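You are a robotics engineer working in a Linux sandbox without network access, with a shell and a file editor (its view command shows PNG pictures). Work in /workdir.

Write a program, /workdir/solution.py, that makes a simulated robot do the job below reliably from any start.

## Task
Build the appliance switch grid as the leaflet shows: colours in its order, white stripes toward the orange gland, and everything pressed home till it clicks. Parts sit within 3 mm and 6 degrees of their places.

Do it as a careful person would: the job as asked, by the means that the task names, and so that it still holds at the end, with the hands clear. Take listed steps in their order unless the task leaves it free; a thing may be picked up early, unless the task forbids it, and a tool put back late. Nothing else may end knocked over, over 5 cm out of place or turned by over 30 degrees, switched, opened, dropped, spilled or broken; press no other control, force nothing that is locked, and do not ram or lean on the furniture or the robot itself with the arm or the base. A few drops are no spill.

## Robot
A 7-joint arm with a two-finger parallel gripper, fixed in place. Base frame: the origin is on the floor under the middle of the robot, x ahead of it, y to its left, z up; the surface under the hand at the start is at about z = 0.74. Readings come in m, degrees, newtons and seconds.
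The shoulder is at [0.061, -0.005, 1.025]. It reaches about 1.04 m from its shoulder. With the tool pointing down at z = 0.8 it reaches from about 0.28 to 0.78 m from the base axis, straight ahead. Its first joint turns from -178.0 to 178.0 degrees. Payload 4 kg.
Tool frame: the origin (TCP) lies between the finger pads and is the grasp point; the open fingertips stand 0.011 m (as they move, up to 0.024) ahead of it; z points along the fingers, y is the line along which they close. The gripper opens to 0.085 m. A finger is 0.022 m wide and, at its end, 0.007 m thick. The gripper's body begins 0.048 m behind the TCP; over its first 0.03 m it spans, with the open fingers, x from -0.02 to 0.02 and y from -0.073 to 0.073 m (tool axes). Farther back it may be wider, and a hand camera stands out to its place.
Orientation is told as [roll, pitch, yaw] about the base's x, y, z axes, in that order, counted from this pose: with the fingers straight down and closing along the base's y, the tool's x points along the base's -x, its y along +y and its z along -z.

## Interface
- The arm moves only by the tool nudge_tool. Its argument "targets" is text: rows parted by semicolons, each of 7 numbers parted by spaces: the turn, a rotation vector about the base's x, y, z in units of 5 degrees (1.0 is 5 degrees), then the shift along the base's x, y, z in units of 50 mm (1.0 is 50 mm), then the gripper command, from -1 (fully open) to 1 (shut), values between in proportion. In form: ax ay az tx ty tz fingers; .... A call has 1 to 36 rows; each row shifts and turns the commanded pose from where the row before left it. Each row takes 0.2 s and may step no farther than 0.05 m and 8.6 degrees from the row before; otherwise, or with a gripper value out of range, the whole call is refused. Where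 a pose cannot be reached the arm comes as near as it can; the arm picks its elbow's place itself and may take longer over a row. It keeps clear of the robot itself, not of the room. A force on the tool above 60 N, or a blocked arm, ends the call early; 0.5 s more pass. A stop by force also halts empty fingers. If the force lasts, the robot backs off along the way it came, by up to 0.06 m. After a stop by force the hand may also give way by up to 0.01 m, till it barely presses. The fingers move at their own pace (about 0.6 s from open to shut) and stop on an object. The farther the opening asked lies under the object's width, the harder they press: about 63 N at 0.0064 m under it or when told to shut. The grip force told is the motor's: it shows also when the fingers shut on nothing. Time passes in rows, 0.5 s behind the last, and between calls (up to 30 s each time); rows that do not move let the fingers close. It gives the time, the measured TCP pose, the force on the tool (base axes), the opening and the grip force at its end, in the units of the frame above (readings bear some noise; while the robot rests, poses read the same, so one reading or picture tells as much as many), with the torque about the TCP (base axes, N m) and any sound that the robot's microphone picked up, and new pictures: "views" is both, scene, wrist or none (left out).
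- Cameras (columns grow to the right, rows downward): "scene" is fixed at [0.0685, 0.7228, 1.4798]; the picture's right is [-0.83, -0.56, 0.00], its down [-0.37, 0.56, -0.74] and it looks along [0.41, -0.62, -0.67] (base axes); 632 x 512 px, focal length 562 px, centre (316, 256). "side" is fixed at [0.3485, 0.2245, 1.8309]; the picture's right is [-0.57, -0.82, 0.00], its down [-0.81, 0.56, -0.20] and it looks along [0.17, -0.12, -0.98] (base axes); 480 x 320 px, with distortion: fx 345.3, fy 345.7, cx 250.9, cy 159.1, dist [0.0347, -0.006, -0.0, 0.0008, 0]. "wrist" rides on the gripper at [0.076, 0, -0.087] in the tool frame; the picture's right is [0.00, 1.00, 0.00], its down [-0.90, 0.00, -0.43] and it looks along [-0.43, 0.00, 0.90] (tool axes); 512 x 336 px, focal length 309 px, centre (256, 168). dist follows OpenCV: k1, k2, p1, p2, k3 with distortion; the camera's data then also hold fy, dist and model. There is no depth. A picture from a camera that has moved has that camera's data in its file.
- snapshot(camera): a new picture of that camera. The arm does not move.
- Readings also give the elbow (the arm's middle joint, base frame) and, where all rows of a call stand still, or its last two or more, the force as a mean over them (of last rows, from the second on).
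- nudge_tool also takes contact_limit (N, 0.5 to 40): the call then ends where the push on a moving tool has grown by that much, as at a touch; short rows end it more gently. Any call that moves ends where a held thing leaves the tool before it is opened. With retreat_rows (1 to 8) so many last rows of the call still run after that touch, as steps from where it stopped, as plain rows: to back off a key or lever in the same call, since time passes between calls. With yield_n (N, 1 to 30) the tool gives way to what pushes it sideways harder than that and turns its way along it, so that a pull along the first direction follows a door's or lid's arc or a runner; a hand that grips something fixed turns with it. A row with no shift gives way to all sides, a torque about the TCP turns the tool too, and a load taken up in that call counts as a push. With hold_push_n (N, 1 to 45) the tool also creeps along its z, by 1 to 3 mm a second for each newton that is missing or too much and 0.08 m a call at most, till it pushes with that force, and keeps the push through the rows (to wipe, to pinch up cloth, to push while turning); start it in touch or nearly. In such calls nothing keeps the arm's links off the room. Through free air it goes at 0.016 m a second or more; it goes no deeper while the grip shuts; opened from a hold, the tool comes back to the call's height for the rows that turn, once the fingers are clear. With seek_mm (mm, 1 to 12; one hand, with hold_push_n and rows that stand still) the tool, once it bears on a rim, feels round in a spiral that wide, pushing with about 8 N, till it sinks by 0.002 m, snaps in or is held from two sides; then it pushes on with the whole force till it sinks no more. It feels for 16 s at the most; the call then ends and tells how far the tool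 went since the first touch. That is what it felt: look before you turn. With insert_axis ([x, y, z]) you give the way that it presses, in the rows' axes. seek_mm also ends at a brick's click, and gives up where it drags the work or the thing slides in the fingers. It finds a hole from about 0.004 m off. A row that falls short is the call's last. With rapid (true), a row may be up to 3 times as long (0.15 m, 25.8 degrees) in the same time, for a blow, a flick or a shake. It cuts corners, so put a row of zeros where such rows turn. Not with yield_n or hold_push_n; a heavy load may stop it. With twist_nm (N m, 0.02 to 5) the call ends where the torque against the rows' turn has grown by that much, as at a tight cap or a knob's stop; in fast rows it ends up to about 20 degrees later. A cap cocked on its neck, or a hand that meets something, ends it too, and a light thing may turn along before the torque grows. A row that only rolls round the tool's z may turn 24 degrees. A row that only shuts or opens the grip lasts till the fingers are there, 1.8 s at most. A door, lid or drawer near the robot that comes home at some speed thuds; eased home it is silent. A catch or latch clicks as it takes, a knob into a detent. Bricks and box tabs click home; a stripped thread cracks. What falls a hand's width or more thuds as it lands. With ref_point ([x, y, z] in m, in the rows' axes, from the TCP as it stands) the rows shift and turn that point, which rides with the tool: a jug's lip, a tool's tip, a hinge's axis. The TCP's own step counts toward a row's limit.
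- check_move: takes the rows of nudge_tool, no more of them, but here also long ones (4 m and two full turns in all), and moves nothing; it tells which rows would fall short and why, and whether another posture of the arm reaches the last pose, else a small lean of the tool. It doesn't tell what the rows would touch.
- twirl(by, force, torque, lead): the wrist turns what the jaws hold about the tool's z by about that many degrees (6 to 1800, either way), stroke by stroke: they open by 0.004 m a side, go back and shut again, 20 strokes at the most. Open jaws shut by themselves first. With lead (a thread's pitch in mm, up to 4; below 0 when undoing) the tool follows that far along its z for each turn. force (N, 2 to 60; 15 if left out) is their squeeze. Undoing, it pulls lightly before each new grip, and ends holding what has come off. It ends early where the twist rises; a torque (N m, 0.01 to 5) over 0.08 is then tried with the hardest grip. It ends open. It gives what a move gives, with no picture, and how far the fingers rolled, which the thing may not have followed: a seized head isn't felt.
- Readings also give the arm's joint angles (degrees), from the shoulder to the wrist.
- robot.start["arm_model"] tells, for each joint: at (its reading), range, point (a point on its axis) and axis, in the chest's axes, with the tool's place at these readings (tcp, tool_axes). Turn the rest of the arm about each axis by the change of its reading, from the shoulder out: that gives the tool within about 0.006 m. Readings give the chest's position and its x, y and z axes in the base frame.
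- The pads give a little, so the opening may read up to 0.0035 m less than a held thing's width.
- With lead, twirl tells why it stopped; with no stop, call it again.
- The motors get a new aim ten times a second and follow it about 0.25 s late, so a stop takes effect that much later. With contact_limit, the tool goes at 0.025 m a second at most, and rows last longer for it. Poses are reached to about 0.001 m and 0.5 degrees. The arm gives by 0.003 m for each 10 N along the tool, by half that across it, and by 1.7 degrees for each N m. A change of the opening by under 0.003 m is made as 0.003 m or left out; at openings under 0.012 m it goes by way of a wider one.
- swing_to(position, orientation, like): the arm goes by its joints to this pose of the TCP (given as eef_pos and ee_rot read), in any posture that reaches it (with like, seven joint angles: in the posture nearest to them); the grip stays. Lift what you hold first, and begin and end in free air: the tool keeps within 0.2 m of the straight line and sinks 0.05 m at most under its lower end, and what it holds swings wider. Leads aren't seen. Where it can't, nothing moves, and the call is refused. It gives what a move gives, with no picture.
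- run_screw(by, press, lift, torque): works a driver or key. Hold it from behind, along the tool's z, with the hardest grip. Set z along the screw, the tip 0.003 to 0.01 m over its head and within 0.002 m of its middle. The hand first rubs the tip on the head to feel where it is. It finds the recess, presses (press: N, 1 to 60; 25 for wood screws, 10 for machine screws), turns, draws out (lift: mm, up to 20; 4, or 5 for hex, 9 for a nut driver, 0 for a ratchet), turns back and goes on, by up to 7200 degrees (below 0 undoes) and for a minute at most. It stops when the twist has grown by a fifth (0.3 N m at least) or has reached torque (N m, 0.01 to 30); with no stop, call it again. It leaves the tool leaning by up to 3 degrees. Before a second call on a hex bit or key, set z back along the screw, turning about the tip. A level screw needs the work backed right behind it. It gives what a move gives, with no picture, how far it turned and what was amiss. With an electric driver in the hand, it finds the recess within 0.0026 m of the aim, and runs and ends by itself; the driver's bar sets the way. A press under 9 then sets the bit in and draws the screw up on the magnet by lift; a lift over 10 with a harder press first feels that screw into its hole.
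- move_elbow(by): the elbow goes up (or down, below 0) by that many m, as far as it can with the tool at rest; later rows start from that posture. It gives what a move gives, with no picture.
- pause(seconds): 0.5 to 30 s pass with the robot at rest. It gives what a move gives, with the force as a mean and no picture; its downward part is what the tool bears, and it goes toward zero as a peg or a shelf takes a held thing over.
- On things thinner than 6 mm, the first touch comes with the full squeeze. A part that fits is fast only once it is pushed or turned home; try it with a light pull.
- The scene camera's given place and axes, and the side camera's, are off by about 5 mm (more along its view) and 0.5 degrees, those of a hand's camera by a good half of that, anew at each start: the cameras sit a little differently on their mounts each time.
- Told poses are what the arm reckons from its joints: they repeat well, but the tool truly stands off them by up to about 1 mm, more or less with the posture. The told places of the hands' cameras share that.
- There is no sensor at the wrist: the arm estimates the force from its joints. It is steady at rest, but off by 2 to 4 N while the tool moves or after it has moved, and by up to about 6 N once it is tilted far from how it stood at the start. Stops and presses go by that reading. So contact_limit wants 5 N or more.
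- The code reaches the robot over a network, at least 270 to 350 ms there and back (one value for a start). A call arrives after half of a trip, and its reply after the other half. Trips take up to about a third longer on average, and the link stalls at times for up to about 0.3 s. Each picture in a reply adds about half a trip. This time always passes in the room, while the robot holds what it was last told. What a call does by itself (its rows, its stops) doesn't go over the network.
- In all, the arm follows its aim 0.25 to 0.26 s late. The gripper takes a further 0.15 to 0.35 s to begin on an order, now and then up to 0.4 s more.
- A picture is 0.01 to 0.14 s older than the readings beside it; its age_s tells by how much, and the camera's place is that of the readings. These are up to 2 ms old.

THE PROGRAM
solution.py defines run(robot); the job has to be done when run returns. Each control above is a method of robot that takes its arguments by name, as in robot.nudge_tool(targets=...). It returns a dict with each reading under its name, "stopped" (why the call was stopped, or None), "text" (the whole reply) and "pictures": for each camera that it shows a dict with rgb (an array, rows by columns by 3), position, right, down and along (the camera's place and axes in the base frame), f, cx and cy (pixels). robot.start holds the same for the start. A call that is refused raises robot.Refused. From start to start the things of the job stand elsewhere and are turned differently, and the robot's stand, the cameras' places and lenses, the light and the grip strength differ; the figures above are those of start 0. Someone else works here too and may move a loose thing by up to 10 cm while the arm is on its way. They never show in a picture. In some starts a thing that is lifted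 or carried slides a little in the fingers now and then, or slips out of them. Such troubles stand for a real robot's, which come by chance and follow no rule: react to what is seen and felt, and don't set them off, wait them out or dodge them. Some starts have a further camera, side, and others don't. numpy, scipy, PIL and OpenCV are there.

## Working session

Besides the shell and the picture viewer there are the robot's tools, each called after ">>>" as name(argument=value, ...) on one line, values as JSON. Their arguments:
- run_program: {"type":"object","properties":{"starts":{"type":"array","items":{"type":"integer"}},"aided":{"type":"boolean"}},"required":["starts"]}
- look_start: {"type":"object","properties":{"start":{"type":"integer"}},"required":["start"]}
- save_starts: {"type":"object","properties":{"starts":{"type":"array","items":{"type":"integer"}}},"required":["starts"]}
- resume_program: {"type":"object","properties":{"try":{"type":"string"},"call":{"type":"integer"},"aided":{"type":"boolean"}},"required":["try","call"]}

Start 0 reads:
clock: 0.0
eef_pos: [0.509, -0.1421, 1.0413]
ee_rot: [0.0, 0.0, 0.1]
wrist_force: [0.0, 0.0, 0.0]
ft_torque: [0.0, 0.0, 0.0]
finger_gap: 0.0851
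finger_force: 0.0
joint angles: [9.5, 26.0, 43.4, 79.8, -17.8, 81.1, -146.3]
elbow: [0.2469, 0.024, 1.401]
chest position: [-0.0001, -0.0001, 1.0247]
chest axes: [[1.0, 0.0004, 0.0], [-0.0004, 1.0, 0.0], [0.0, 0.0, 1.0]]
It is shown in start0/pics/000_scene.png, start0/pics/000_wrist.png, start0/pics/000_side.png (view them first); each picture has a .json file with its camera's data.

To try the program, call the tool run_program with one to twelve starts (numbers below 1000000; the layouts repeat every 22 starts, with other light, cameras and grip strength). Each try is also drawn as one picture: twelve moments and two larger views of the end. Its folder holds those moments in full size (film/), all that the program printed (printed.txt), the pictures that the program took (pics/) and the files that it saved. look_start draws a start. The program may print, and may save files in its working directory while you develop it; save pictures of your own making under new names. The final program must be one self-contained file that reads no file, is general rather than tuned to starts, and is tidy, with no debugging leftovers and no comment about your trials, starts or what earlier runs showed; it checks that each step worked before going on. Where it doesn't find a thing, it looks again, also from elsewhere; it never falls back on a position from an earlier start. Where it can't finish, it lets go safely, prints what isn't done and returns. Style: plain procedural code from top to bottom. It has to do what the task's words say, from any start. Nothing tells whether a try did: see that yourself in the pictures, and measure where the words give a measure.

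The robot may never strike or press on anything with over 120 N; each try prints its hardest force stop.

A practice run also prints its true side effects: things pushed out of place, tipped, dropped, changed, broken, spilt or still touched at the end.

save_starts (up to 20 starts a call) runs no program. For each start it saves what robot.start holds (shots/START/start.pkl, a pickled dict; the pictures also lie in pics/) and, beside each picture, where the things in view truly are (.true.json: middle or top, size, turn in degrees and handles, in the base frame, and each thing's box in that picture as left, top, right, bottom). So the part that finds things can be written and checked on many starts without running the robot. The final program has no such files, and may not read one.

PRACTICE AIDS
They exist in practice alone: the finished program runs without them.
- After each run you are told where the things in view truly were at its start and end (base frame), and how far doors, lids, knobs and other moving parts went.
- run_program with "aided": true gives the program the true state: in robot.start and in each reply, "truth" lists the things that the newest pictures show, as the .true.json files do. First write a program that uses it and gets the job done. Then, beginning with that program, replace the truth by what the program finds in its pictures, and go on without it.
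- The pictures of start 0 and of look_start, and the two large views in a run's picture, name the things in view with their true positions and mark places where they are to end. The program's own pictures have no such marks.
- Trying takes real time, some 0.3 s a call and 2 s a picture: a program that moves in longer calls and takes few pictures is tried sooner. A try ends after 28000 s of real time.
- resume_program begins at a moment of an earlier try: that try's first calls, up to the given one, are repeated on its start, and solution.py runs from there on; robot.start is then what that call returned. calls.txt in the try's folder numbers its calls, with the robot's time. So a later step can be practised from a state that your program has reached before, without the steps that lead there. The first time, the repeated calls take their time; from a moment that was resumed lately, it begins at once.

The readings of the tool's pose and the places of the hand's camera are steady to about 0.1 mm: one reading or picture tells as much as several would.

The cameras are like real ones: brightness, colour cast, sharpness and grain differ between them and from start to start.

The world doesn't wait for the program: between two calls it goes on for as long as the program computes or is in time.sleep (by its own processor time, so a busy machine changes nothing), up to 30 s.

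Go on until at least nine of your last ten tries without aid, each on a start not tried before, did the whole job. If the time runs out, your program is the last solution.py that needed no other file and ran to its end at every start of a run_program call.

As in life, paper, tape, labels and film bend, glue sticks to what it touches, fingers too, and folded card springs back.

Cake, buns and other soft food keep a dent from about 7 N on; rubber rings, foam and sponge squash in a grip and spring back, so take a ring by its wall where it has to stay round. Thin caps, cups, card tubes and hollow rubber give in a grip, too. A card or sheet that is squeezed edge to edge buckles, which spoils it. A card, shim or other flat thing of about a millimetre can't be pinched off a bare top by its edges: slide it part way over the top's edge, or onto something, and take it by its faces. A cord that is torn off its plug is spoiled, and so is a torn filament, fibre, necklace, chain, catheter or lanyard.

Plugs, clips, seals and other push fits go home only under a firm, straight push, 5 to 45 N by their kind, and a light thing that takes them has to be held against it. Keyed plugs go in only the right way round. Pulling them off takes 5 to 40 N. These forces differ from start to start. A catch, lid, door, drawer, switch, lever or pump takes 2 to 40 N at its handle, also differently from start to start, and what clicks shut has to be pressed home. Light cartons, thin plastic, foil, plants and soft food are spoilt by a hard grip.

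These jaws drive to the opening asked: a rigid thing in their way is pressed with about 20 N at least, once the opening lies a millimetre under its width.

```bash
cd /workdir; ls -laR . | head -50; cat start0/pics/*.json; nproc; free -g; python3 -c "import cv2, scipy, numpy; print(cv2.__version__, scipy.__version__, numpy.__version__)"; pip list 2>/dev/null
```

```text
.:
total 16
drwxr-xr-x  4 agent agent 4096 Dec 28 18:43 .
drwxr-xr-x 22 root  root  4096 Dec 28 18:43 ..
drwxr-xr-x  2 agent agent 4096 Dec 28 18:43 pics
drwxr-xr-x  3 agent agent 4096 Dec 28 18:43 start0

./pics:
total 8
drwxr-xr-x 2 agent agent 4096 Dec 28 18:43 .
drwxr-xr-x 4 agent agent 4096 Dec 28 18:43 ..

./start0:
total 12
drwxr-xr-x 3 agent agent 4096 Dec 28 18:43 .
drwxr-xr-x 4 agent agent 4096 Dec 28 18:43 ..
drwxr-xr-x 2 agent agent 4096 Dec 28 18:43 pics

./start0/pics:
total 1008
drwxr-xr-x 2 agent agent   4096 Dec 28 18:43 .
drwxr-xr-x 3 agent agent   4096 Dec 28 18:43 ..
-rw-r--r-- 1 agent agent    199 Jan  1  1970 000_scene.json
-rw-r--r-- 1 agent agent 473656 Jan  1  1970 000_scene.png
-rw-r--r-- 1 agent agent    274 Jan  1  1970 000_side.json
-rw-r--r-- 1 agent agent 278114 Jan  1  1970 000_side.png
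-rw-r--r-- 1 agent agent    193 Jan  1  1970 000_wrist.json
-rw-r--r-- 1 agent agent 257972 Jan  1  1970 000_wrist.png
{"position": [0.0685, 0.7228, 1.4798], "right": [-0.8302, -0.5574, 0.0], "down": [-0.3739, 0.5568, -0.7418], "along": [0.4135, -0.6158, -0.6707], "f": 561.8, "cx": 316.0, "cy": 256.0, "age_s": 0.032}{"position": [0.3485, 0.2245, 1.8309], "right": [-0.5681, -0.8229, 0.0], "down": [-0.8055, 0.5561, -0.2047], "along": [0.1684, -0.1163, -0.9788], "f": 345.3, "cx": 250.9, "cy": 159.1, "fy": 345.7, "dist": [0.0347, -0.006, -0.0, 0.0008, 0], "model": "radial", "age_s": 0.053}{"position": [0.4325, -0.1413, 1.1278], "right": [-0.0005, 1.0, 0.0], "down": [0.9025, 0.0004, 0.4307], "along": [0.4307, 0.0003, -0.9025], "f": 308.6, "cx": 256.0, "cy": 168.0, "age_s": 0.027}2
               total        used        free      shared  buff/cache   available
Mem:               3           0           3           0           0           3
Swap:              0           0           0
4.12.0 1.16.1 2.3.5
```

View /workdir/start0/pics/000_scene.png

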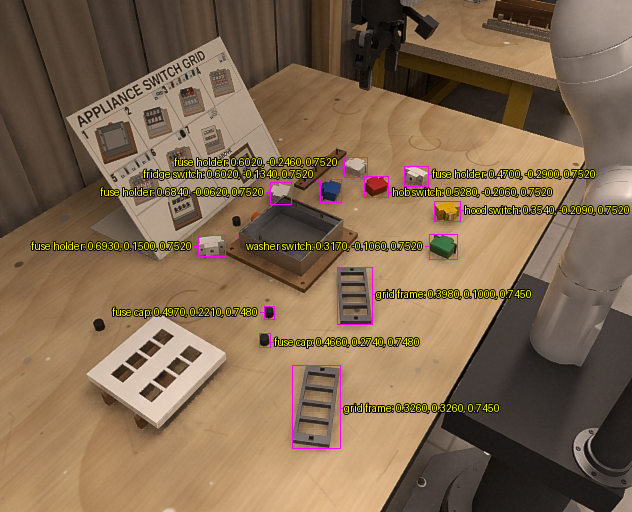

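View /workdir/start0/pics/000_wrist.png

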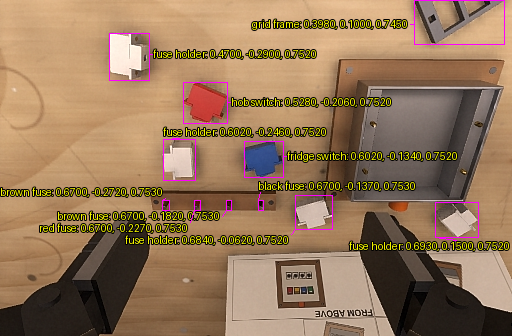

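View /workdir/start0/pics/000_side.png

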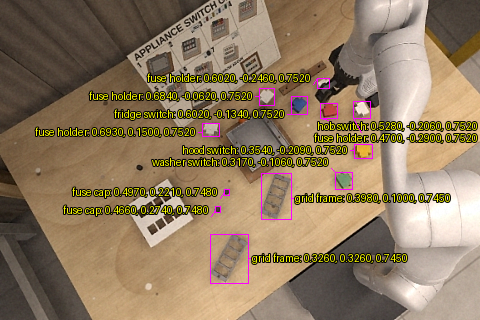

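>>> save_starts(starts=[0,1,2,3,4,5,6,7,8,9,10,11,12,13,14,15,16,17,18,19])

```text
shots/0: start.pkl, pics/000_scene.true.json, pics/000_wrist.true.json, pics/000_side.true.json
shots/1: start.pkl, pics/000_scene.true.json, pics/000_wrist.true.json, pics/000_side.true.json
shots/2: start.pkl, pics/000_scene.true.json, pics/000_wrist.true.json, pics/000_side.true.json
shots/3: start.pkl, pics/000_scene.true.json, pics/000_wrist.true.json, pics/000_side.true.json
shots/4: start.pkl, pics/000_scene.true.json, pics/000_wrist.true.json, pics/000_side.true.json
shots/5: start.pkl, pics/000_scene.true.json, pics/000_wrist.true.json, pics/000_side.true.json
shots/6: start.pkl, pics/000_scene.true.json, pics/000_wrist.true.json, pics/000_side.true.json
shots/7: start.pkl, pics/000_scene.true.json, pics/000_wrist.true.json, pics/000_side.true.json
shots/8: start.pkl, pics/000_scene.true.json, pics/000_wrist.true.json, pics/000_side.true.json
shots/9: start.pkl, pics/000_scene.true.json, pics/000_wrist.true.json, pics/000_side.true.json
shots/10: start.pkl, pics/000_scene.true.json, pics/000_wrist.true.json, pics/000_side.true.json
shots/11: start.pkl, pics/000_scene.true.json, pics/000_wrist.true.json, pics/000_side.true.json
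shots/12: start.pkl, pics/000_scene.true.json, pics/000_wrist.true.json, pics/000_side.true.json
shots/13: start.pkl, pics/000_scene.true.json, pics/000_wrist.true.json, pics/000_side.true.json
shots/14: start.pkl, pics/000_scene.true.json, pics/000_wrist.true.json, pics/000_side.true.json
shots/15: start.pkl, pics/000_scene.true.json, pics/000_wrist.true.json, pics/000_side.true.json
shots/16: start.pkl, pics/000_scene.true.json, pics/000_wrist.true.json, pics/000_side.true.json
shots/17: start.pkl, pics/000_scene.true.json, pics/000_wrist.true.json, pics/000_side.true.json
shots/18: start.pkl, pics/000_scene.true.json, pics/000_wrist.true.json, pics/000_side.true.json
shots/19: start.pkl, pics/000_scene.true.json, pics/000_wrist.true.json, pics/000_side.true.json
```

>>> look_start(start=1)

```text
clock: 0.0
eef_pos: [0.4559, -0.1144, 1.0263]
ee_rot: [-0.1, 0.0, 0.1]
wrist_force: [0.0, 0.0, 0.0]
ft_torque: [0.0, 0.0, 0.0]
finger_gap: 0.0853
finger_force: 0.1
joint angles: [21.9, 19.8, 52.7, 93.3, -16.1, 74.9, -146.5]
elbow: [0.1999, 0.0481, 1.4191]
chest position: [0.0001, -0.0002, 1.0248]
chest axes: [[1.0, 0.0, 0.0], [0.0, 1.0, 0.0], [0.0, 0.0, 1.0]]
pictures: runs/002_start1/pics/000_scene.png, runs/002_start1/pics/000_wrist.png, runs/002_start1/pics/000_side.png
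```

```bash
cd /workdir; ls -R shots/0 runs; cat shots/0/pics/000_scene.true.json; echo; cat shots/0/pics/000_wrist.true.json; echo; cat shots/0/pics/000_side.true.json; python3 -c "
import pickle
s=pickle.load(open('shots/0/start.pkl','rb'))
for k,v in s.items():
    if k=='pictures':
        for c,p in v.items(): print(c,{a:(b.shape if a=='rgb' else b) for a,b in p.items()})
    else: print(k,repr(v))
"
```

```text
runs:
002_start1

runs/002_start1:
pics

runs/002_start1/pics:
000_scene.json
000_scene.png
000_side.json
000_side.png
000_wrist.json
000_wrist.png

shots/0:
pics
start.pkl

shots/0/pics:
000_scene.json
000_scene.png
000_scene.true.json
000_side.json
000_side.png
000_side.true.json
000_wrist.json
000_wrist.png
000_wrist.true.json
{"time_s": 0.0, "things": [{"name": "brown fuse", "centre": [0.67, -0.182, 0.753], "size": [0.006, 0.006, 0.025], "yaw": -90.0, "tilt": 0, "foot_top_z": [0.74, 0.765]}, {"name": "brown fuse", "centre": [0.67, -0.272, 0.753], "size": [0.006, 0.006, 0.025], "yaw": -90.0, "tilt": 0, "foot_top_z": [0.74, 0.765]}, {"name": "black fuse", "centre": [0.67, -0.137, 0.753], "size": [0.006, 0.006, 0.025], "yaw": -90.0, "tilt": 0, "foot_top_z": [0.74, 0.765]}, {"name": "red fuse", "centre": [0.67, -0.227, 0.753], "size": [0.006, 0.006, 0.025], "yaw": -90.0, "tilt": 0, "foot_top_z": [0.74, 0.765]}, {"name": "grid frame", "centre": [0.398, 0.1, 0.745], "size": [0.132, 0.054, 0.01], "yaw": -55.0, "tilt": 0, "foot_top_z": [0.74, 0.75], "box": [337, 267, 372, 324]}, {"name": "grid frame", "centre": [0.326, 0.326, 0.745], "size": [0.132, 0.054, 0.01], "yaw": -64.0, "tilt": 0, "foot_top_z": [0.74, 0.75], "box": [292, 365, 340, 448]}, {"name": "washer switch", "centre": [0.317, -0.106, 0.752], "size": [0.026, 0.05, 0.041], "yaw": 86.0, "tilt": 85, "foot_top_z":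 [0.738, 0.767], "box": [429, 234, 457, 259]}, {"name": "fridge switch", "centre": [0.602, -0.134, 0.752], "size": [0.026, 0.05, 0.041], "yaw": -165.0, "tilt": 85, "foot_top_z": [0.738, 0.767], "box": [320, 179, 341, 202]}, {"name": "hood switch", "centre": [0.354, -0.209, 0.752], "size": [0.026, 0.05, 0.041], "yaw": -38.0, "tilt": 85, "foot_top_z": [0.738, 0.767], "box": [434, 201, 460, 221]}, {"name": "hob switch", "centre": [0.528, -0.206, 0.752], "size": [0.026, 0.05, 0.041], "yaw": 156.0, "tilt": 85, "foot_top_z": [0.738, 0.767], "box": [364, 176, 388, 197]}, {"name": "fuse holder", "centre": [0.684, -0.062, 0.752], "size": [0.026, 0.05, 0.038], "yaw": -161.0, "tilt": 85, "foot_top_z": [0.738, 0.767], "box": [270, 182, 291, 204]}, {"name": "fuse holder", "centre": [0.693, 0.15, 0.752], "size": [0.026, 0.05, 0.038], "yaw": -43.0, "tilt": 85, "foot_top_z": [0.738, 0.767], "box": [198, 235, 225, 256]}, {"name": "fuse holder", "centre": [0.602, -0.246, 0.752], "size": [0.026, 0.05, 0.038], "yaw": 89.0, "tilt": 85, "foot_top_z": [0.738, 0.767], "box": [344, 157, 367, 177]}, {"name": "fuse holder", "centre": [0.47, -0.29, 0.752], "size": [0.026, 0.05, 0.038], "yaw": -99.0, "tilt": 85, "foot_top_z": [0.738, 0.767], "box": [404, 166, 428, 186]}, {"name": "fuse cap", "centre": [0.497, 0.221, 0.748], "size": [0.017, 0.017, 0.016], "yaw": 16.0, "tilt": 0, "foot_top_z": [0.74, 0.755], "box": [264, 306, 274, 319]}, {"name": "fuse cap", "centre": [0.466, 0.274, 0.748], "size": [0.017, 0.017, 0.016], "yaw": -8.0, "tilt": 0, "foot_top_z": [0.74, 0.755], "box": [259, 333, 270, 347]}]}
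{"time_s": 0.0, "things": [{"name": "brown fuse", "centre": [0.67, -0.182, 0.753], "size": [0.006, 0.006, 0.025], "yaw": -90.0, "tilt": 0, "foot_top_z": [0.74, 0.765], "box": [226, 200, 231, 210]}, {"name": "brown fuse", "centre": [0.67, -0.272, 0.753], "size": [0.006, 0.006, 0.025], "yaw": -90.0, "tilt": 0, "foot_top_z": [0.74, 0.765], "box": [162, 200, 169, 210]}, {"name": "black fuse", "centre": [0.67, -0.137, 0.753], "size": [0.006, 0.006, 0.025], "yaw": -90.0, "tilt": 0, "foot_top_z": [0.74, 0.765], "box": [258, 200, 263, 210]}, {"name": "red fuse", "centre": [0.67, -0.227, 0.753], "size": [0.006, 0.006, 0.025], "yaw": -90.0, "tilt": 0, "foot_top_z": [0.74, 0.765], "box": [194, 200, 200, 210]}, {"name": "grid frame", "centre": [0.398, 0.1, 0.745], "size": [0.132, 0.054, 0.01], "yaw": -55.0, "tilt": 0, "foot_top_z": [0.74, 0.75], "box": [414, 0, 504, 44]}, {"name": "grid frame", "centre": [0.326, 0.326, 0.745], "size": [0.132, 0.054, 0.01], "yaw": -64.0, "tilt": 0, "foot_top_z": [0.74, 0.75]}, {"name": "washer switch", "centre": [0.317, -0.106, 0.752], "size": [0.026, 0.05, 0.041], "yaw": 86.0, "tilt": 85, "foot_top_z": [0.738, 0.767]}, {"name": "fridge switch", "centre": [0.602, -0.134, 0.752], "size": [0.026, 0.05, 0.041], "yaw": -165.0, "tilt": 85, "foot_top_z": [0.738, 0.767], "box": [244, 141, 283, 177]}, {"name": "hood switch", "centre": [0.354, -0.209, 0.752], "size": [0.026, 0.05, 0.041], "yaw": -38.0, "tilt": 85, "foot_top_z": [0.738, 0.767]}, {"name": "hob switch", "centre": [0.528, -0.206, 0.752], "size": [0.026, 0.05, 0.041], "yaw": 156.0, "tilt": 85, "foot_top_z": [0.738, 0.767], "box": [183, 82, 227, 123]}, {"name": "fuse holder", "centre": [0.684, -0.062, 0.752], "size": [0.026, 0.05, 0.038], "yaw": -161.0, "tilt": 85, "foot_top_z": [0.738, 0.767], "box":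 [295, 195, 332, 229]}, {"name": "fuse holder", "centre": [0.693, 0.15, 0.752], "size": [0.026, 0.05, 0.038], "yaw": -43.0, "tilt": 85, "foot_top_z": [0.738, 0.767], "box": [435, 202, 478, 237]}, {"name": "fuse holder", "centre": [0.602, -0.246, 0.752], "size": [0.026, 0.05, 0.038], "yaw": 89.0, "tilt": 85, "foot_top_z": [0.738, 0.767], "box": [163, 139, 195, 180]}, {"name": "fuse holder", "centre": [0.47, -0.29, 0.752], "size": [0.026, 0.05, 0.038], "yaw": -99.0, "tilt": 85, "foot_top_z": [0.738, 0.767], "box": [109, 33, 149, 80]}, {"name": "fuse cap", "centre": [0.497, 0.221, 0.748], "size": [0.017, 0.017, 0.016], "yaw": 16.0, "tilt": 0, "foot_top_z": [0.74, 0.755]}, {"name": "fuse cap", "centre": [0.466, 0.274, 0.748], "size": [0.017, 0.017, 0.016], "yaw": -8.0, "tilt": 0, "foot_top_z": [0.74, 0.755]}]}
{"time_s": 0.0, "things": [{"name": "brown fuse", "centre": [0.67, -0.182, 0.753], "size": [0.006, 0.006, 0.025], "yaw": -90.0, "tilt": 0, "foot_top_z": [0.74, 0.765]}, {"name": "brown fuse", "centre": [0.67, -0.272, 0.753], "size": [0.006, 0.006, 0.025], "yaw": -90.0, "tilt": 0, "foot_top_z": [0.74, 0.765]}, {"name": "black fuse", "centre": [0.67, -0.137, 0.753], "size": [0.006, 0.006, 0.025], "yaw": -90.0, "tilt": 0, "foot_top_z": [0.74, 0.765]}, {"name": "red fuse", "centre": [0.67, -0.227, 0.753], "size": [0.006, 0.006, 0.025], "yaw": -90.0, "tilt": 0, "foot_top_z": [0.74, 0.765]}, {"name": "grid frame", "centre": [0.398, 0.1, 0.745], "size": [0.132, 0.054, 0.01], "yaw": -55.0, "tilt": 0, "foot_top_z": [0.74, 0.75], "box": [261, 173, 291, 219]}, {"name": "grid frame", "centre": [0.326, 0.326, 0.745], "size": [0.132, 0.054, 0.01], "yaw": -64.0, "tilt": 0, "foot_top_z": [0.74, 0.75], "box": [210, 234, 248, 283]}, {"name": "washer switch", "centre": [0.317, -0.106, 0.752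], "size": [0.026, 0.05, 0.041], "yaw": 86.0, "tilt": 85, "foot_top_z": [0.738, 0.767], "box": [335, 172, 352, 189]}, {"name": "fridge switch", "centre": [0.602, -0.134, 0.752], "size": [0.026, 0.05, 0.041], "yaw": -165.0, "tilt": 85, "foot_top_z": [0.738, 0.767], "box": [291, 96, 307, 114]}, {"name": "hood switch", "centre": [0.354, -0.209, 0.752], "size": [0.026, 0.05, 0.041], "yaw": -38.0, "tilt": 85, "foot_top_z": [0.738, 0.767], "box": [354, 144, 372, 158]}, {"name": "hob switch", "centre": [0.528, -0.206, 0.752], "size": [0.026, 0.05, 0.041], "yaw": 156.0, "tilt": 85, "foot_top_z": [0.738, 0.767], "box": [320, 103, 337, 118]}, {"name": "fuse holder", "centre": [0.684, -0.062, 0.752], "size": [0.026, 0.05, 0.038], "yaw": -161.0, "tilt": 85, "foot_top_z": [0.738, 0.767], "box": [259, 88, 274, 105]}, {"name": "fuse holder", "centre": [0.693, 0.15, 0.752], "size": [0.026, 0.05, 0.038], "yaw": -43.0, "tilt": 85, "foot_top_z": [0.738, 0.767], "box": [202, 123, 219, 136]}, {"name": "fuse holder", "centre": [0.602, -0.246, 0.752], "size": [0.026, 0.05, 0.038], "yaw": 89.0, "tilt": 85, "foot_top_z": [0.738, 0.767], "box": [317, 78, 329, 88]}, {"name": "fuse holder", "centre": [0.47, -0.29, 0.752], "size": [0.026, 0.05, 0.038], "yaw": -99.0, "tilt": 85, "foot_top_z": [0.738, 0.767], "box": [353, 101, 370, 118]}, {"name": "fuse cap", "centre": [0.497, 0.221, 0.748], "size": [0.017, 0.017, 0.016], "yaw": 16.0, "tilt": 0, "foot_top_z": [0.74, 0.755], "box": [224, 189, 229, 195]}, {"name": "fuse cap", "centre": [0.466, 0.274, 0.748], "size": [0.017, 0.017, 0.016], "yaw": -8.0, "tilt": 0, "foot_top_z": [0.74, 0.755], "box": [215, 206, 220, 212]}]}stopped None
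text 'clock: 0.0\neef_pos: [0.509, -0.1421, 1.0413]\nee_rot: [0.0, 0.0, 0.1]\nwrist_force: [0.0, 0.0, 0.0]\nft_torque: [0.0, 0.0, 0.0]\nfinger_gap: 0.0851\nfinger_force: 0.0\njoint angles: [9.5, 26.0, 43.4, 79.8, -17.8, 81.1, -146.3]\nelbow: [0.2469, 0.024, 1.401]\nchest position: [-0.0001, -0.0001, 1.0247]\nchest axes: [[1.0, 0.0004, 0.0], [-0.0004, 1.0, 0.0], [0.0, 0.0, 1.0]]'
clock 0.0
eef_pos [0.509, -0.1421, 1.0413]
ee_rot [0.0, 0.0, 0.1]
wrist_force [0.0, 0.0, 0.0]
ft_torque [0.0, 0.0, 0.0]
finger_gap 0.0851
finger_force 0.0
joint angles [9.5, 26.0, 43.4, 79.8, -17.8, 81.1, -146.3]
elbow [0.2469, 0.024, 1.401]
chest position [-0.0001, -0.0001, 1.0247]
chest axes [[1.0, 0.0004, 0.0], [-0.0004, 1.0, 0.0], [0.0, 0.0, 1.0]]
scene {'position': array([0.0685, 0.7228, 1.4798]), 'right': array([-0.8302, -0.5574,  0.    ]), 'down': array([-0.3739,  0.5568, -0.7418]), 'along': array([ 0.4135, -0.6158, -0.6707]), 'f': 561.8, 'cx': 316.0, 'cy': 256.0, 'age_s': 0.032, 'rgb': (512, 632, 3)}
wrist {'position': array([ 0.4325, -0.1413,  1.1278]), 'right': array([-5.e-04,  1.e+00,  0.e+00]), 'down': array([9.025e-01, 4.000e-04, 4.307e-01]), 'along': array([ 4.307e-01,  3.000e-04, -9.025e-01]), 'f': 308.6, 'cx': 256.0, 'cy': 168.0, 'age_s': 0.027, 'rgb': (336, 512, 3)}
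side {'position': array([0.3485, 0.2245, 1.8309]), 'right': array([-0.5681, -0.8229,  0.    ]), 'down': array([-0.8055,  0.5561, -0.2047]), 'along': array([ 0.1684, -0.1163, -0.9788]), 'f': 345.3, 'cx': 250.9, 'cy': 159.1, 'fy': 345.7, 'dist': array([ 0.0347, -0.006 , -0.    ,  0.0008,  0.    ]), 'model': 'radial', 'age_s': 0.053, 'rgb': (320, 480, 3)}
arm_model {'at': [9.52, 25.99, 43.37, 79.78, -17.77, 81.15, -146.33], 'range': [[-175.0, 175.0], [-126.0, 126.0], [-175.0, 175.0], [2.0, 145.0], [-175.0, 175.0], [-117.0, 117.0], [-175.0, 175.0]], 'point': [[0.06, 0.0, -0.1284], [0.0609, -0.0053, 0.0], [0.1529, 0.0037, 0.1891], [0.2469, 0.0241, 0.3763], [0.4215, -0.0847, 0.3422], [0.5087, -0.1425, 0.3259], [0.5089, -0.1423, 0.1585]], 'axis': [[0.0, 0.0, 1.0], [-0.1654, 0.9862, 0.0], [-0.4322, -0.0725, -0.8988], [0.4885, 0.819, -0.301], [-0.8227, 0.5473, 0.1541], [0.554, 0.8325, 0.0006], [-0.0002, -0.0006, 1.0]], 'slides': [False, False, False, False, False, False, False], 'tcp': [0.5089, -0.1422, 0.0164], 'tool_axes': [[-1.0, -0.0006, -0.0002], [-0.0006, 1.0, 0.0006], [0.0002, 0.0006, -1.0]]}
```

View /workdir/runs/002_start1/pics/000_scene.png

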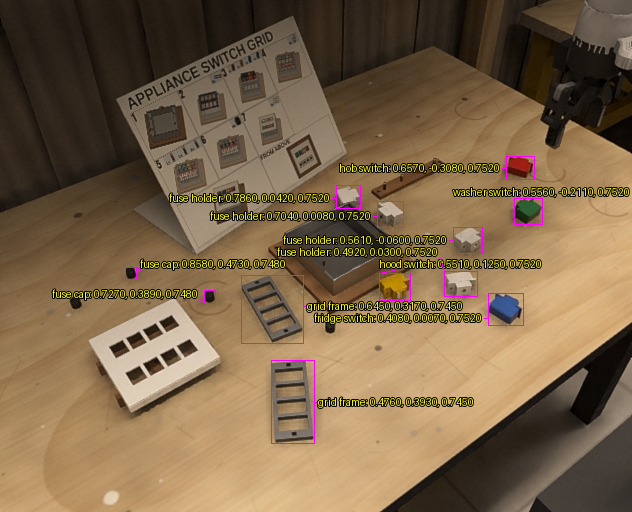

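```bash
cd /workdir; mkdir -p v; cat > sheet.py <<'E'
import pickle,sys,numpy as np,cv2
def load(i): return pickle.load(open(f'shots/{i}/start.pkl','rb'))
for n,grp in enumerate([range(0,6),range(6,12),range(12,18)]):
    ims=[]
    for i in grp:
        s=load(i); im=s['pictures']['scene']['rgb'].copy()
        print(i,im.shape,list(s['pictures']),s['eef_pos'],s['chest position'],s['pictures']['scene']['position'],s['pictures']['wrist']['f'],s['pictures']['wrist']['rgb'].shape, s['pictures']['wrist'].get('dist'))
        c=np.zeros((512,640,3),np.uint8); h,w=min(512,im.shape[0]),min(640,im.shape[1]); c[:h,:w]=im[:h,:w]
        cv2.putText(c,str(i),(5,25),0,1,(255,255,0),2); ims.append(c)
    cv2.imwrite(f'v/sheet{n}.png',np.vstack([np.hstack(ims[:3]),np.hstack(ims[3:])])[:,:,::-1])
E
python3 sheet.py
```

```text
0 (512, 632, 3) ['scene', 'wrist', 'side'] [0.509, -0.1421, 1.0413] [-0.0001, -0.0001, 1.0247] [0.0685 0.7228 1.4798] 308.6 (336, 512, 3) None
1 (512, 632, 3) ['scene', 'wrist', 'side'] [0.4559, -0.1144, 1.0263] [0.0001, -0.0002, 1.0248] [0.0146 0.6782 1.5745] 308.6 (336, 512, 3) None
2 (512, 632, 3) ['scene', 'wrist', 'side'] [0.3559, -0.2463, 1.0136] [-0.0, 0.0001, 1.0247] [0.1185 1.002  1.1819] 308.6 (336, 512, 3) None
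3 (512, 632, 3) ['scene', 'wrist', 'side'] [0.5095, -0.1873, 1.0013] [0.0002, 0.0001, 1.0249] [0.1157 0.494  1.6652] 308.6 (336, 512, 3) None
4 (512, 632, 3) ['scene', 'wrist', 'side'] [0.4802, -0.2544, 1.0512] [-0.0001, -0.0, 1.0248] [-0.0229  0.8357  1.4943] 308.6 (336, 512, 3) None
5 (512, 632, 3) ['scene', 'wrist', 'side'] [0.4599, 0.0121, 1.0268] [-0.0001, -0.0, 1.0248] [ 0.1776 -0.486   1.7158] 308.6 (336, 512, 3) None
6 (512, 632, 3) ['scene', 'wrist', 'side'] [0.47, 0.0705, 1.0393] [-0.0, 0.0001, 1.0246] [-0.0036 -0.9486  1.6184] 308.6 (336, 512, 3) None
7 (512, 632, 3) ['scene', 'wrist', 'side'] [0.4268, 0.1033, 1.1076] [0.0001, 0.0, 1.0246] [0.2255 0.7963 1.4159] 308.6 (336, 512, 3) None
8 (512, 632, 3) ['scene', 'wrist', 'side'] [0.4365, 0.3238, 1.0541] [-0.0001, 0.0001, 1.0248] [ 0.2171 -0.5275  1.5442] 308.6 (336, 512, 3) None
9 (512, 632, 3) ['scene', 'wrist', 'side'] [0.4363, 0.1438, 1.0818] [-0.0001, 0.0, 1.0249] [ 0.1792 -0.7352  1.5082] 308.6 (336, 512, 3) None
10 (512, 632, 3) ['scene', 'wrist', 'side'] [0.4522, 0.0836, 1.1077] [-0.0, 0.0001, 1.0248] [-0.0584 -0.391   1.4301] 308.6 (336, 512, 3) None
11 (512, 632, 3) ['scene', 'wrist', 'side'] [0.4262, -0.171, 1.089] [0.0002, -0.0002, 1.0249] [0.2393 0.3675 1.8528] 308.6 (336, 512, 3) None
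12 (512, 632, 3) ['scene', 'wrist', 'side'] [0.4858, -0.083, 1.0258] [-0.0, -0.0001, 1.0248] [ 0.3497 -0.8589  1.4202] 308.6 (336, 512, 3) None
13 (512, 632, 3) ['scene', 'wrist', 'side'] [0.514, -0.1758, 1.0416] [-0.0, -0.0, 1.0248] [0.214  0.8472 1.6015] 308.6 (336, 512, 3) None
14 (512, 632, 3) ['scene', 'wrist', 'side'] [0.3237, -0.3254, 1.0547] [0.0001, 0.0002, 1.0249] [ 0.5433 -0.4958  1.6746] 308.6 (336, 512, 3) None
15 (512, 632, 3) ['scene', 'wrist', 'side'] [0.5162, -0.1704, 1.028] [0.0001, 0.0, 1.0246] [0.1796 0.9683 1.0807] 308.6 (336, 512, 3) None
16 (512, 632, 3) ['scene', 'wrist', 'side'] [0.465, -0.2548, 1.0685] [0.0001, -0.0001, 1.0248] [0.0973 0.6552 1.9829] 308.6 (336, 512, 3) None
17 (512, 632, 3) ['scene', 'wrist', 'side'] [0.4597, -0.0126, 1.0689] [0.0002, 0.0001, 1.0247] [0.2351 0.8471 1.4669] 308.6 (336, 512, 3) None
```

View /workdir/v/sheet0.png

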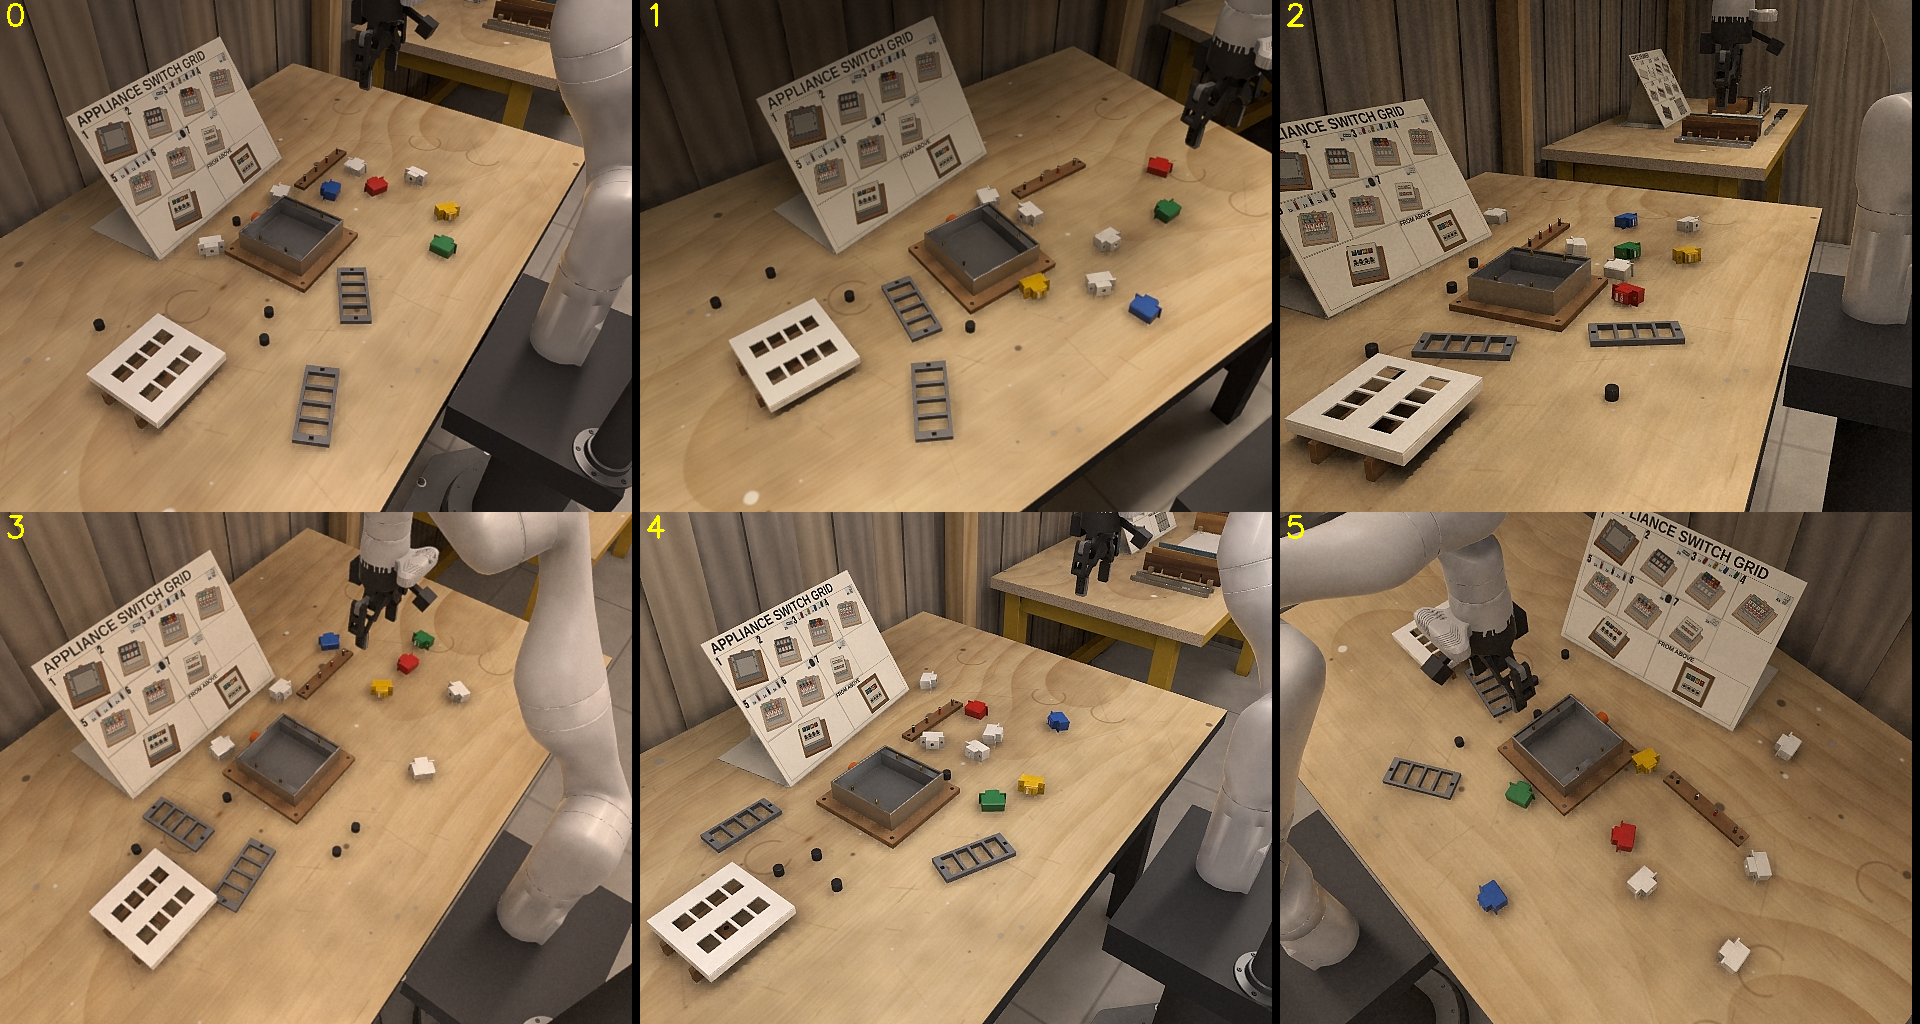

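View /workdir/v/sheet1.png

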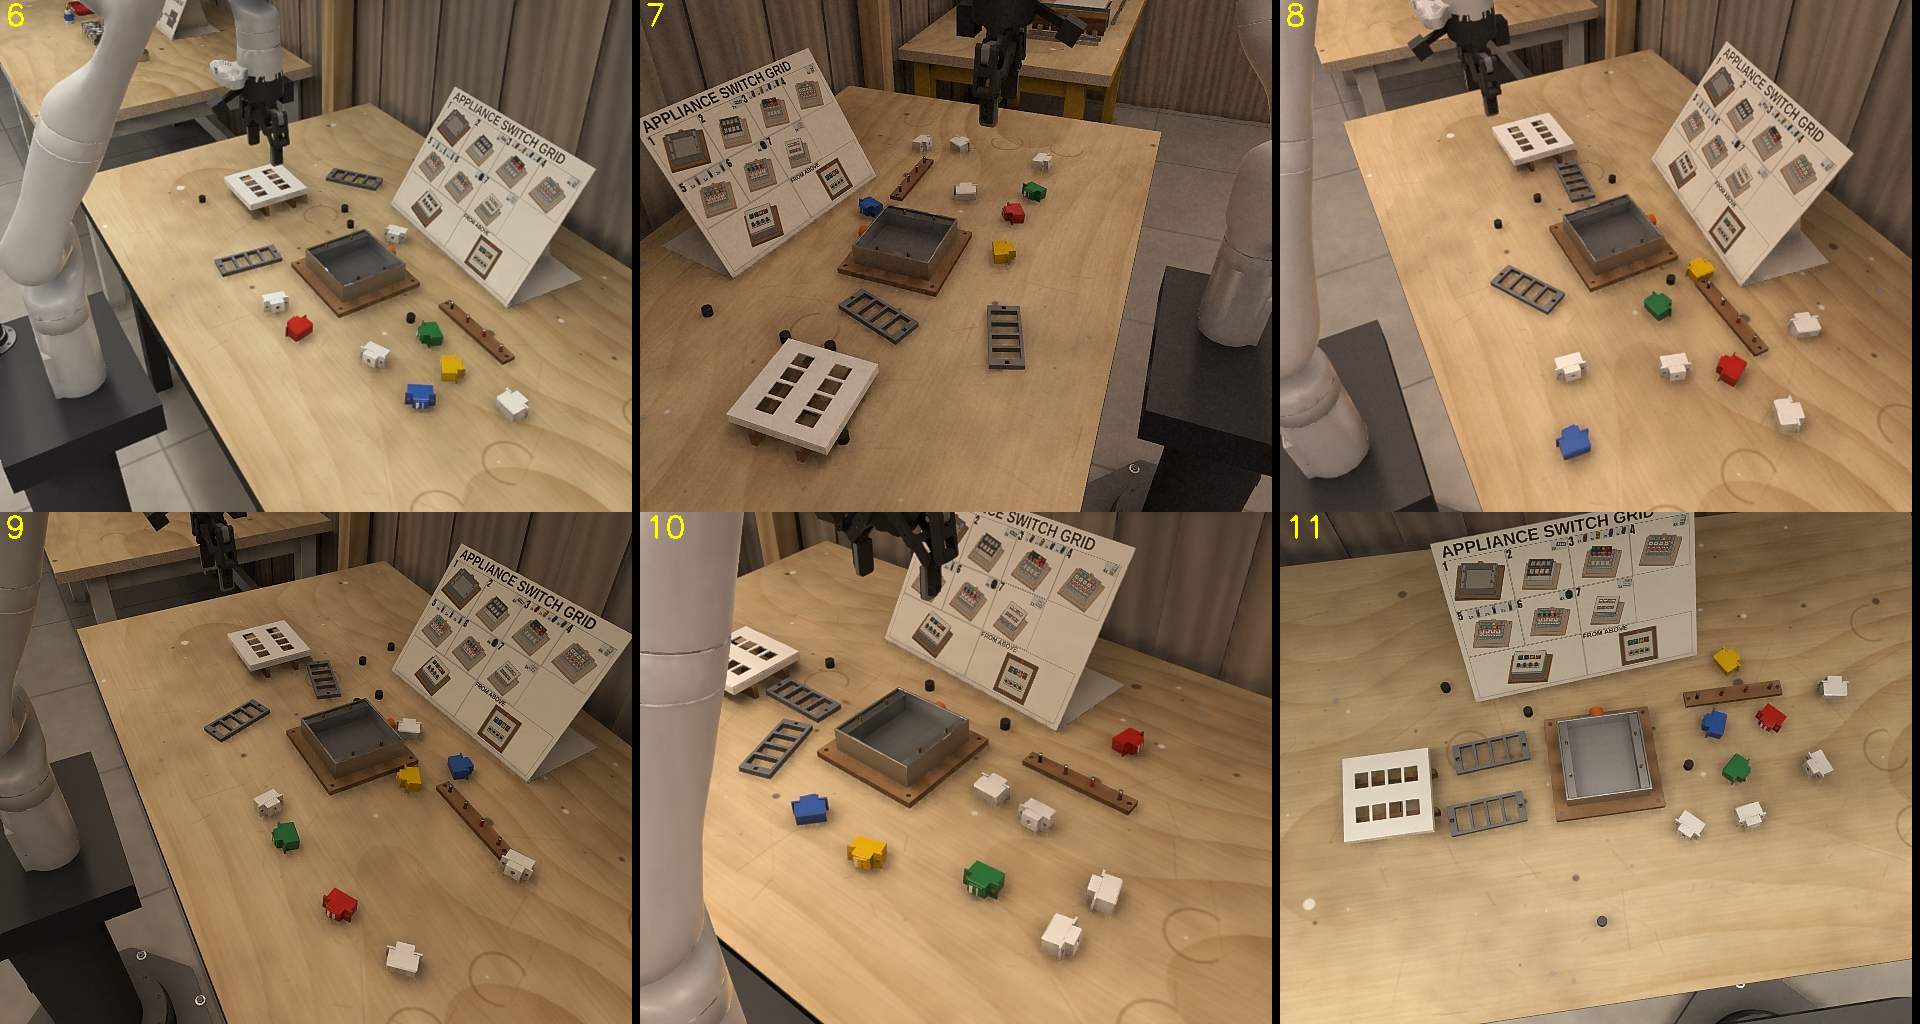

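```bash
cd /workdir; python3 - <<'E'
import json
for i in range(0,20):
    t=json.load(open(f'shots/{i}/pics/000_scene.true.json'))
    if i<3:
        for th in t['things']: print(i,th['name'],th['centre'],th['size'],th['yaw'],th['tilt'],{k:v for k,v in th.items() if k not in('name','centre','size','yaw','tilt','box')})
    print(i,len(t['things']),sorted(set(th['name'] for th in t['things'])), list(t))
E
```

```text
0 brown fuse [0.67, -0.182, 0.753] [0.006, 0.006, 0.025] -90.0 0 {'foot_top_z': [0.74, 0.765]}
0 brown fuse [0.67, -0.272, 0.753] [0.006, 0.006, 0.025] -90.0 0 {'foot_top_z': [0.74, 0.765]}
0 black fuse [0.67, -0.137, 0.753] [0.006, 0.006, 0.025] -90.0 0 {'foot_top_z': [0.74, 0.765]}
0 red fuse [0.67, -0.227, 0.753] [0.006, 0.006, 0.025] -90.0 0 {'foot_top_z': [0.74, 0.765]}
0 grid frame [0.398, 0.1, 0.745] [0.132, 0.054, 0.01] -55.0 0 {'foot_top_z': [0.74, 0.75]}
0 grid frame [0.326, 0.326, 0.745] [0.132, 0.054, 0.01] -64.0 0 {'foot_top_z': [0.74, 0.75]}
0 washer switch [0.317, -0.106, 0.752] [0.026, 0.05, 0.041] 86.0 85 {'foot_top_z': [0.738, 0.767]}
0 fridge switch [0.602, -0.134, 0.752] [0.026, 0.05, 0.041] -165.0 85 {'foot_top_z': [0.738, 0.767]}
0 hood switch [0.354, -0.209, 0.752] [0.026, 0.05, 0.041] -38.0 85 {'foot_top_z': [0.738, 0.767]}
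0 hob switch [0.528, -0.206, 0.752] [0.026, 0.05, 0.041] 156.0 85 {'foot_top_z': [0.738, 0.767]}
0 fuse holder [0.684, -0.062, 0.752] [0.026, 0.05, 0.038] -161.0 85 {'foot_top_z': [0.738, 0.767]}
0 fuse holder [0.693, 0.15, 0.752] [0.026, 0.05, 0.038] -43.0 85 {'foot_top_z': [0.738, 0.767]}
0 fuse holder [0.602, -0.246, 0.752] [0.026, 0.05, 0.038] 89.0 85 {'foot_top_z': [0.738, 0.767]}
0 fuse holder [0.47, -0.29, 0.752] [0.026, 0.05, 0.038] -99.0 85 {'foot_top_z': [0.738, 0.767]}
0 fuse cap [0.497, 0.221, 0.748] [0.017, 0.017, 0.016] 16.0 0 {'foot_top_z': [0.74, 0.755]}
0 fuse cap [0.466, 0.274, 0.748] [0.017, 0.017, 0.016] -8.0 0 {'foot_top_z': [0.74, 0.755]}
0 16 ['black fuse', 'brown fuse', 'fridge switch', 'fuse cap', 'fuse holder', 'grid frame', 'hob switch', 'hood switch', 'red fuse', 'washer switch'] ['time_s', 'things']
1 brown fuse [0.77, -0.083, 0.753] [0.006, 0.006, 0.025] -90.0 0 {'foot_top_z': [0.74, 0.765]}
1 brown fuse [0.77, -0.173, 0.753] [0.006, 0.006, 0.025] -90.0 0 {'foot_top_z': [0.74, 0.765]}
1 black fuse [0.77, -0.038, 0.753] [0.006, 0.006, 0.025] -90.0 0 {'foot_top_z': [0.74, 0.765]}
1 red fuse [0.77, -0.128, 0.753] [0.006, 0.006, 0.025] -90.0 0 {'foot_top_z': [0.74, 0.765]}
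1 grid frame [0.476, 0.393, 0.745] [0.132, 0.054, 0.01] 149.0 0 {'foot_top_z': [0.74, 0.75]}
1 grid frame [0.645, 0.317, 0.745] [0.132, 0.054, 0.01] -9.0 0 {'foot_top_z': [0.74, 0.75]}
1 washer switch [0.556, -0.211, 0.752] [0.026, 0.05, 0.041] -175.0 85 {'foot_top_z': [0.738, 0.767]}
1 fridge switch [0.408, 0.007, 0.752] [0.026, 0.05, 0.041] 99.0 85 {'foot_top_z': [0.738, 0.767]}
1 hood switch [0.551, 0.125, 0.752] [0.026, 0.05, 0.041] -11.0 85 {'foot_top_z': [0.738, 0.767]}
1 hob switch [0.657, -0.308, 0.752] [0.026, 0.05, 0.041] 115.0 85 {'foot_top_z': [0.738, 0.767]}
1 fuse holder [0.704, 0.008, 0.752] [0.026, 0.05, 0.038] -92.0 85 {'foot_top_z': [0.738, 0.767]}
1 fuse holder [0.492, 0.03, 0.752] [0.026, 0.05, 0.038] -25.0 85 {'foot_top_z': [0.738, 0.767]}
1 fuse holder [0.786, 0.042, 0.752] [0.026, 0.05, 0.038] 70.0 85 {'foot_top_z': [0.738, 0.767]}
1 fuse holder [0.561, -0.06, 0.752] [0.026, 0.05, 0.038] -1.0 85 {'foot_top_z': [0.738, 0.767]}
1 fuse cap [0.858, 0.473, 0.748] [0.017, 0.017, 0.016] -15.0 0 {'foot_top_z': [0.74, 0.755]}
1 fuse cap [0.727, 0.389, 0.748] [0.017, 0.017, 0.016] -175.0 0 {'foot_top_z': [0.74, 0.755]}
1 16 ['black fuse', 'brown fuse', 'fridge switch', 'fuse cap', 'fuse holder', 'grid frame', 'hob switch', 'hood switch', 'red fuse', 'washer switch'] ['time_s', 'things']
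2 brown fuse [0.67, -0.082, 0.753] [0.006, 0.006, 0.025] -90.0 0 {'foot_top_z': [0.74, 0.765]}
2 brown fuse [0.67, -0.172, 0.753] [0.006, 0.006, 0.025] -90.0 0 {'foot_top_z': [0.74, 0.765]}
2 black fuse [0.67, -0.037, 0.753] [0.006, 0.006, 0.025] -90.0 0 {'foot_top_z': [0.74, 0.765]}
2 red fuse [0.67, -0.127, 0.753] [0.006, 0.006, 0.025] -90.0 0 {'foot_top_z': [0.74, 0.765]}
2 grid frame [0.373, 0.216, 0.745] [0.132, 0.054, 0.01] 26.0 0 {'foot_top_z': [0.74, 0.75]}
2 grid frame [0.576, 0.339, 0.745] [0.132, 0.054, 0.01] -162.0 0 {'foot_top_z': [0.74, 0.75]}
2 washer switch [0.483, -0.076, 0.752] [0.026, 0.05, 0.041] -25.0 85 {'foot_top_z': [0.738, 0.767]}
2 fridge switch [0.546, -0.248, 0.752] [0.026, 0.05, 0.041] -21.0 85 {'foot_top_z': [0.738, 0.767]}
2 hood switch [0.378, -0.097, 0.752] [0.026, 0.05, 0.041] -48.0 85 {'foot_top_z': [0.738, 0.767]}
2 hob switch [0.423, 0.11, 0.752] [0.026, 0.05, 0.041] -105.0 85 {'foot_top_z': [0.738, 0.767]}
2 fuse holder [0.471, 0.015, 0.752] [0.026, 0.05, 0.038] 85.0 85 {'foot_top_z': [0.738, 0.767]}
2 fuse holder [0.585, -0.061, 0.752] [0.026, 0.05, 0.038] -150.0 85 {'foot_top_z': [0.738, 0.767]}
2 fuse holder [0.819, -0.169, 0.752] [0.026, 0.05, 0.038] 88.0 85 {'foot_top_z': [0.738, 0.767]}
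2 fuse holder [0.419, -0.275, 0.752] [0.026, 0.05, 0.038] -22.0 85 {'foot_top_z': [0.738, 0.767]}
2 fuse cap [0.682, 0.4, 0.748] [0.017, 0.017, 0.016] -61.0 0 {'foot_top_z': [0.74, 0.755]}
2 fuse cap [0.726, 0.075, 0.748] [0.017, 0.017, 0.016] -67.0 0 {'foot_top_z': [0.74, 0.755]}
2 16 ['black fuse', 'brown fuse', 'fridge switch', 'fuse cap', 'fuse holder', 'grid frame', 'hob switch', 'hood switch', 'red fuse', 'washer switch'] ['time_s', 'things']
3 16 ['black fuse', 'brown fuse', 'fridge switch', 'fuse cap', 'fuse holder', 'grid frame', 'hob switch', 'hood switch', 'red fuse', 'washer switch'] ['time_s', 'things']
4 16 ['black fuse', 'brown fuse', 'fridge switch', 'fuse cap', 'fuse holder', 'grid frame', 'hob switch', 'hood switch', 'washer switch'] ['time_s', 'things']
5 16 ['brown fuse', 'fridge switch', 'fuse cap', 'fuse holder', 'grid frame', 'hob switch', 'hood switch', 'red fuse', 'washer switch'] ['time_s', 'things']
6 16 ['brown fuse', 'fridge switch', 'fuse cap', 'fuse holder', 'grid frame', 'hob switch', 'hood switch', 'red fuse', 'washer switch'] ['time_s', 'things']
7 16 ['brown fuse', 'fridge switch', 'fuse cap', 'fuse holder', 'grid frame', 'hob switch', 'hood switch', 'red fuse', 'washer switch'] ['time_s', 'things']
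8 16 ['black fuse', 'brown fuse', 'fridge switch', 'fuse cap', 'fuse holder', 'grid frame', 'hob switch', 'hood switch', 'red fuse', 'washer switch'] ['time_s', 'things']
9 16 ['black fuse', 'brown fuse', 'fridge switch', 'fuse cap', 'fuse holder', 'grid frame', 'hob switch', 'hood switch', 'red fuse', 'washer switch'] ['time_s', 'things']
10 16 ['black fuse', 'brown fuse', 'fridge switch', 'fuse cap', 'fuse holder', 'grid frame', 'hob switch', 'hood switch', 'red fuse', 'washer switch'] ['time_s', 'things']
11 16 ['brown fuse', 'cover plate', 'fridge switch', 'fuse cap', 'fuse holder', 'grid frame', 'hob switch', 'hood switch', 'washer switch'] ['time_s', 'things']
12 16 ['black fuse', 'brown fuse', 'fridge switch', 'fuse cap', 'fuse holder', 'grid frame', 'hob switch', 'hood switch', 'red fuse', 'washer switch'] ['time_s', 'things']
13 16 ['black fuse', 'brown fuse', 'fridge switch', 'fuse cap', 'fuse holder', 'grid frame', 'hob switch', 'hood switch', 'red fuse', 'washer switch'] ['time_s', 'things']
14 16 ['black fuse', 'brown fuse', 'fridge switch', 'fuse cap', 'fuse holder', 'grid frame', 'hob switch', 'hood switch', 'red fuse', 'washer switch'] ['time_s', 'things']
15 16 ['black fuse', 'brown fuse', 'fridge switch', 'fuse cap', 'fuse holder', 'grid frame', 'hob switch', 'hood switch', 'red fuse', 'washer switch'] ['time_s', 'things']
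16 16 ['black fuse', 'brown fuse', 'fridge switch', 'fuse cap', 'fuse holder', 'grid frame', 'hob switch', 'hood switch', 'red fuse', 'washer switch'] ['time_s', 'things']
17 16 ['black fuse', 'brown fuse', 'fridge switch', 'fuse cap', 'fuse holder', 'grid frame', 'hob switch', 'hood switch', 'red fuse', 'washer switch'] ['time_s', 'things']
18 16 ['brown fuse', 'fridge switch', 'fuse cap', 'fuse holder', 'grid frame', 'hob switch', 'hood switch', 'red fuse', 'washer switch'] ['time_s', 'things']
19 16 ['brown fuse', 'fridge switch', 'fuse cap', 'fuse holder', 'grid frame', 'hob switch', 'hood switch', 'red fuse', 'washer switch'] ['time_s', 'things']
```

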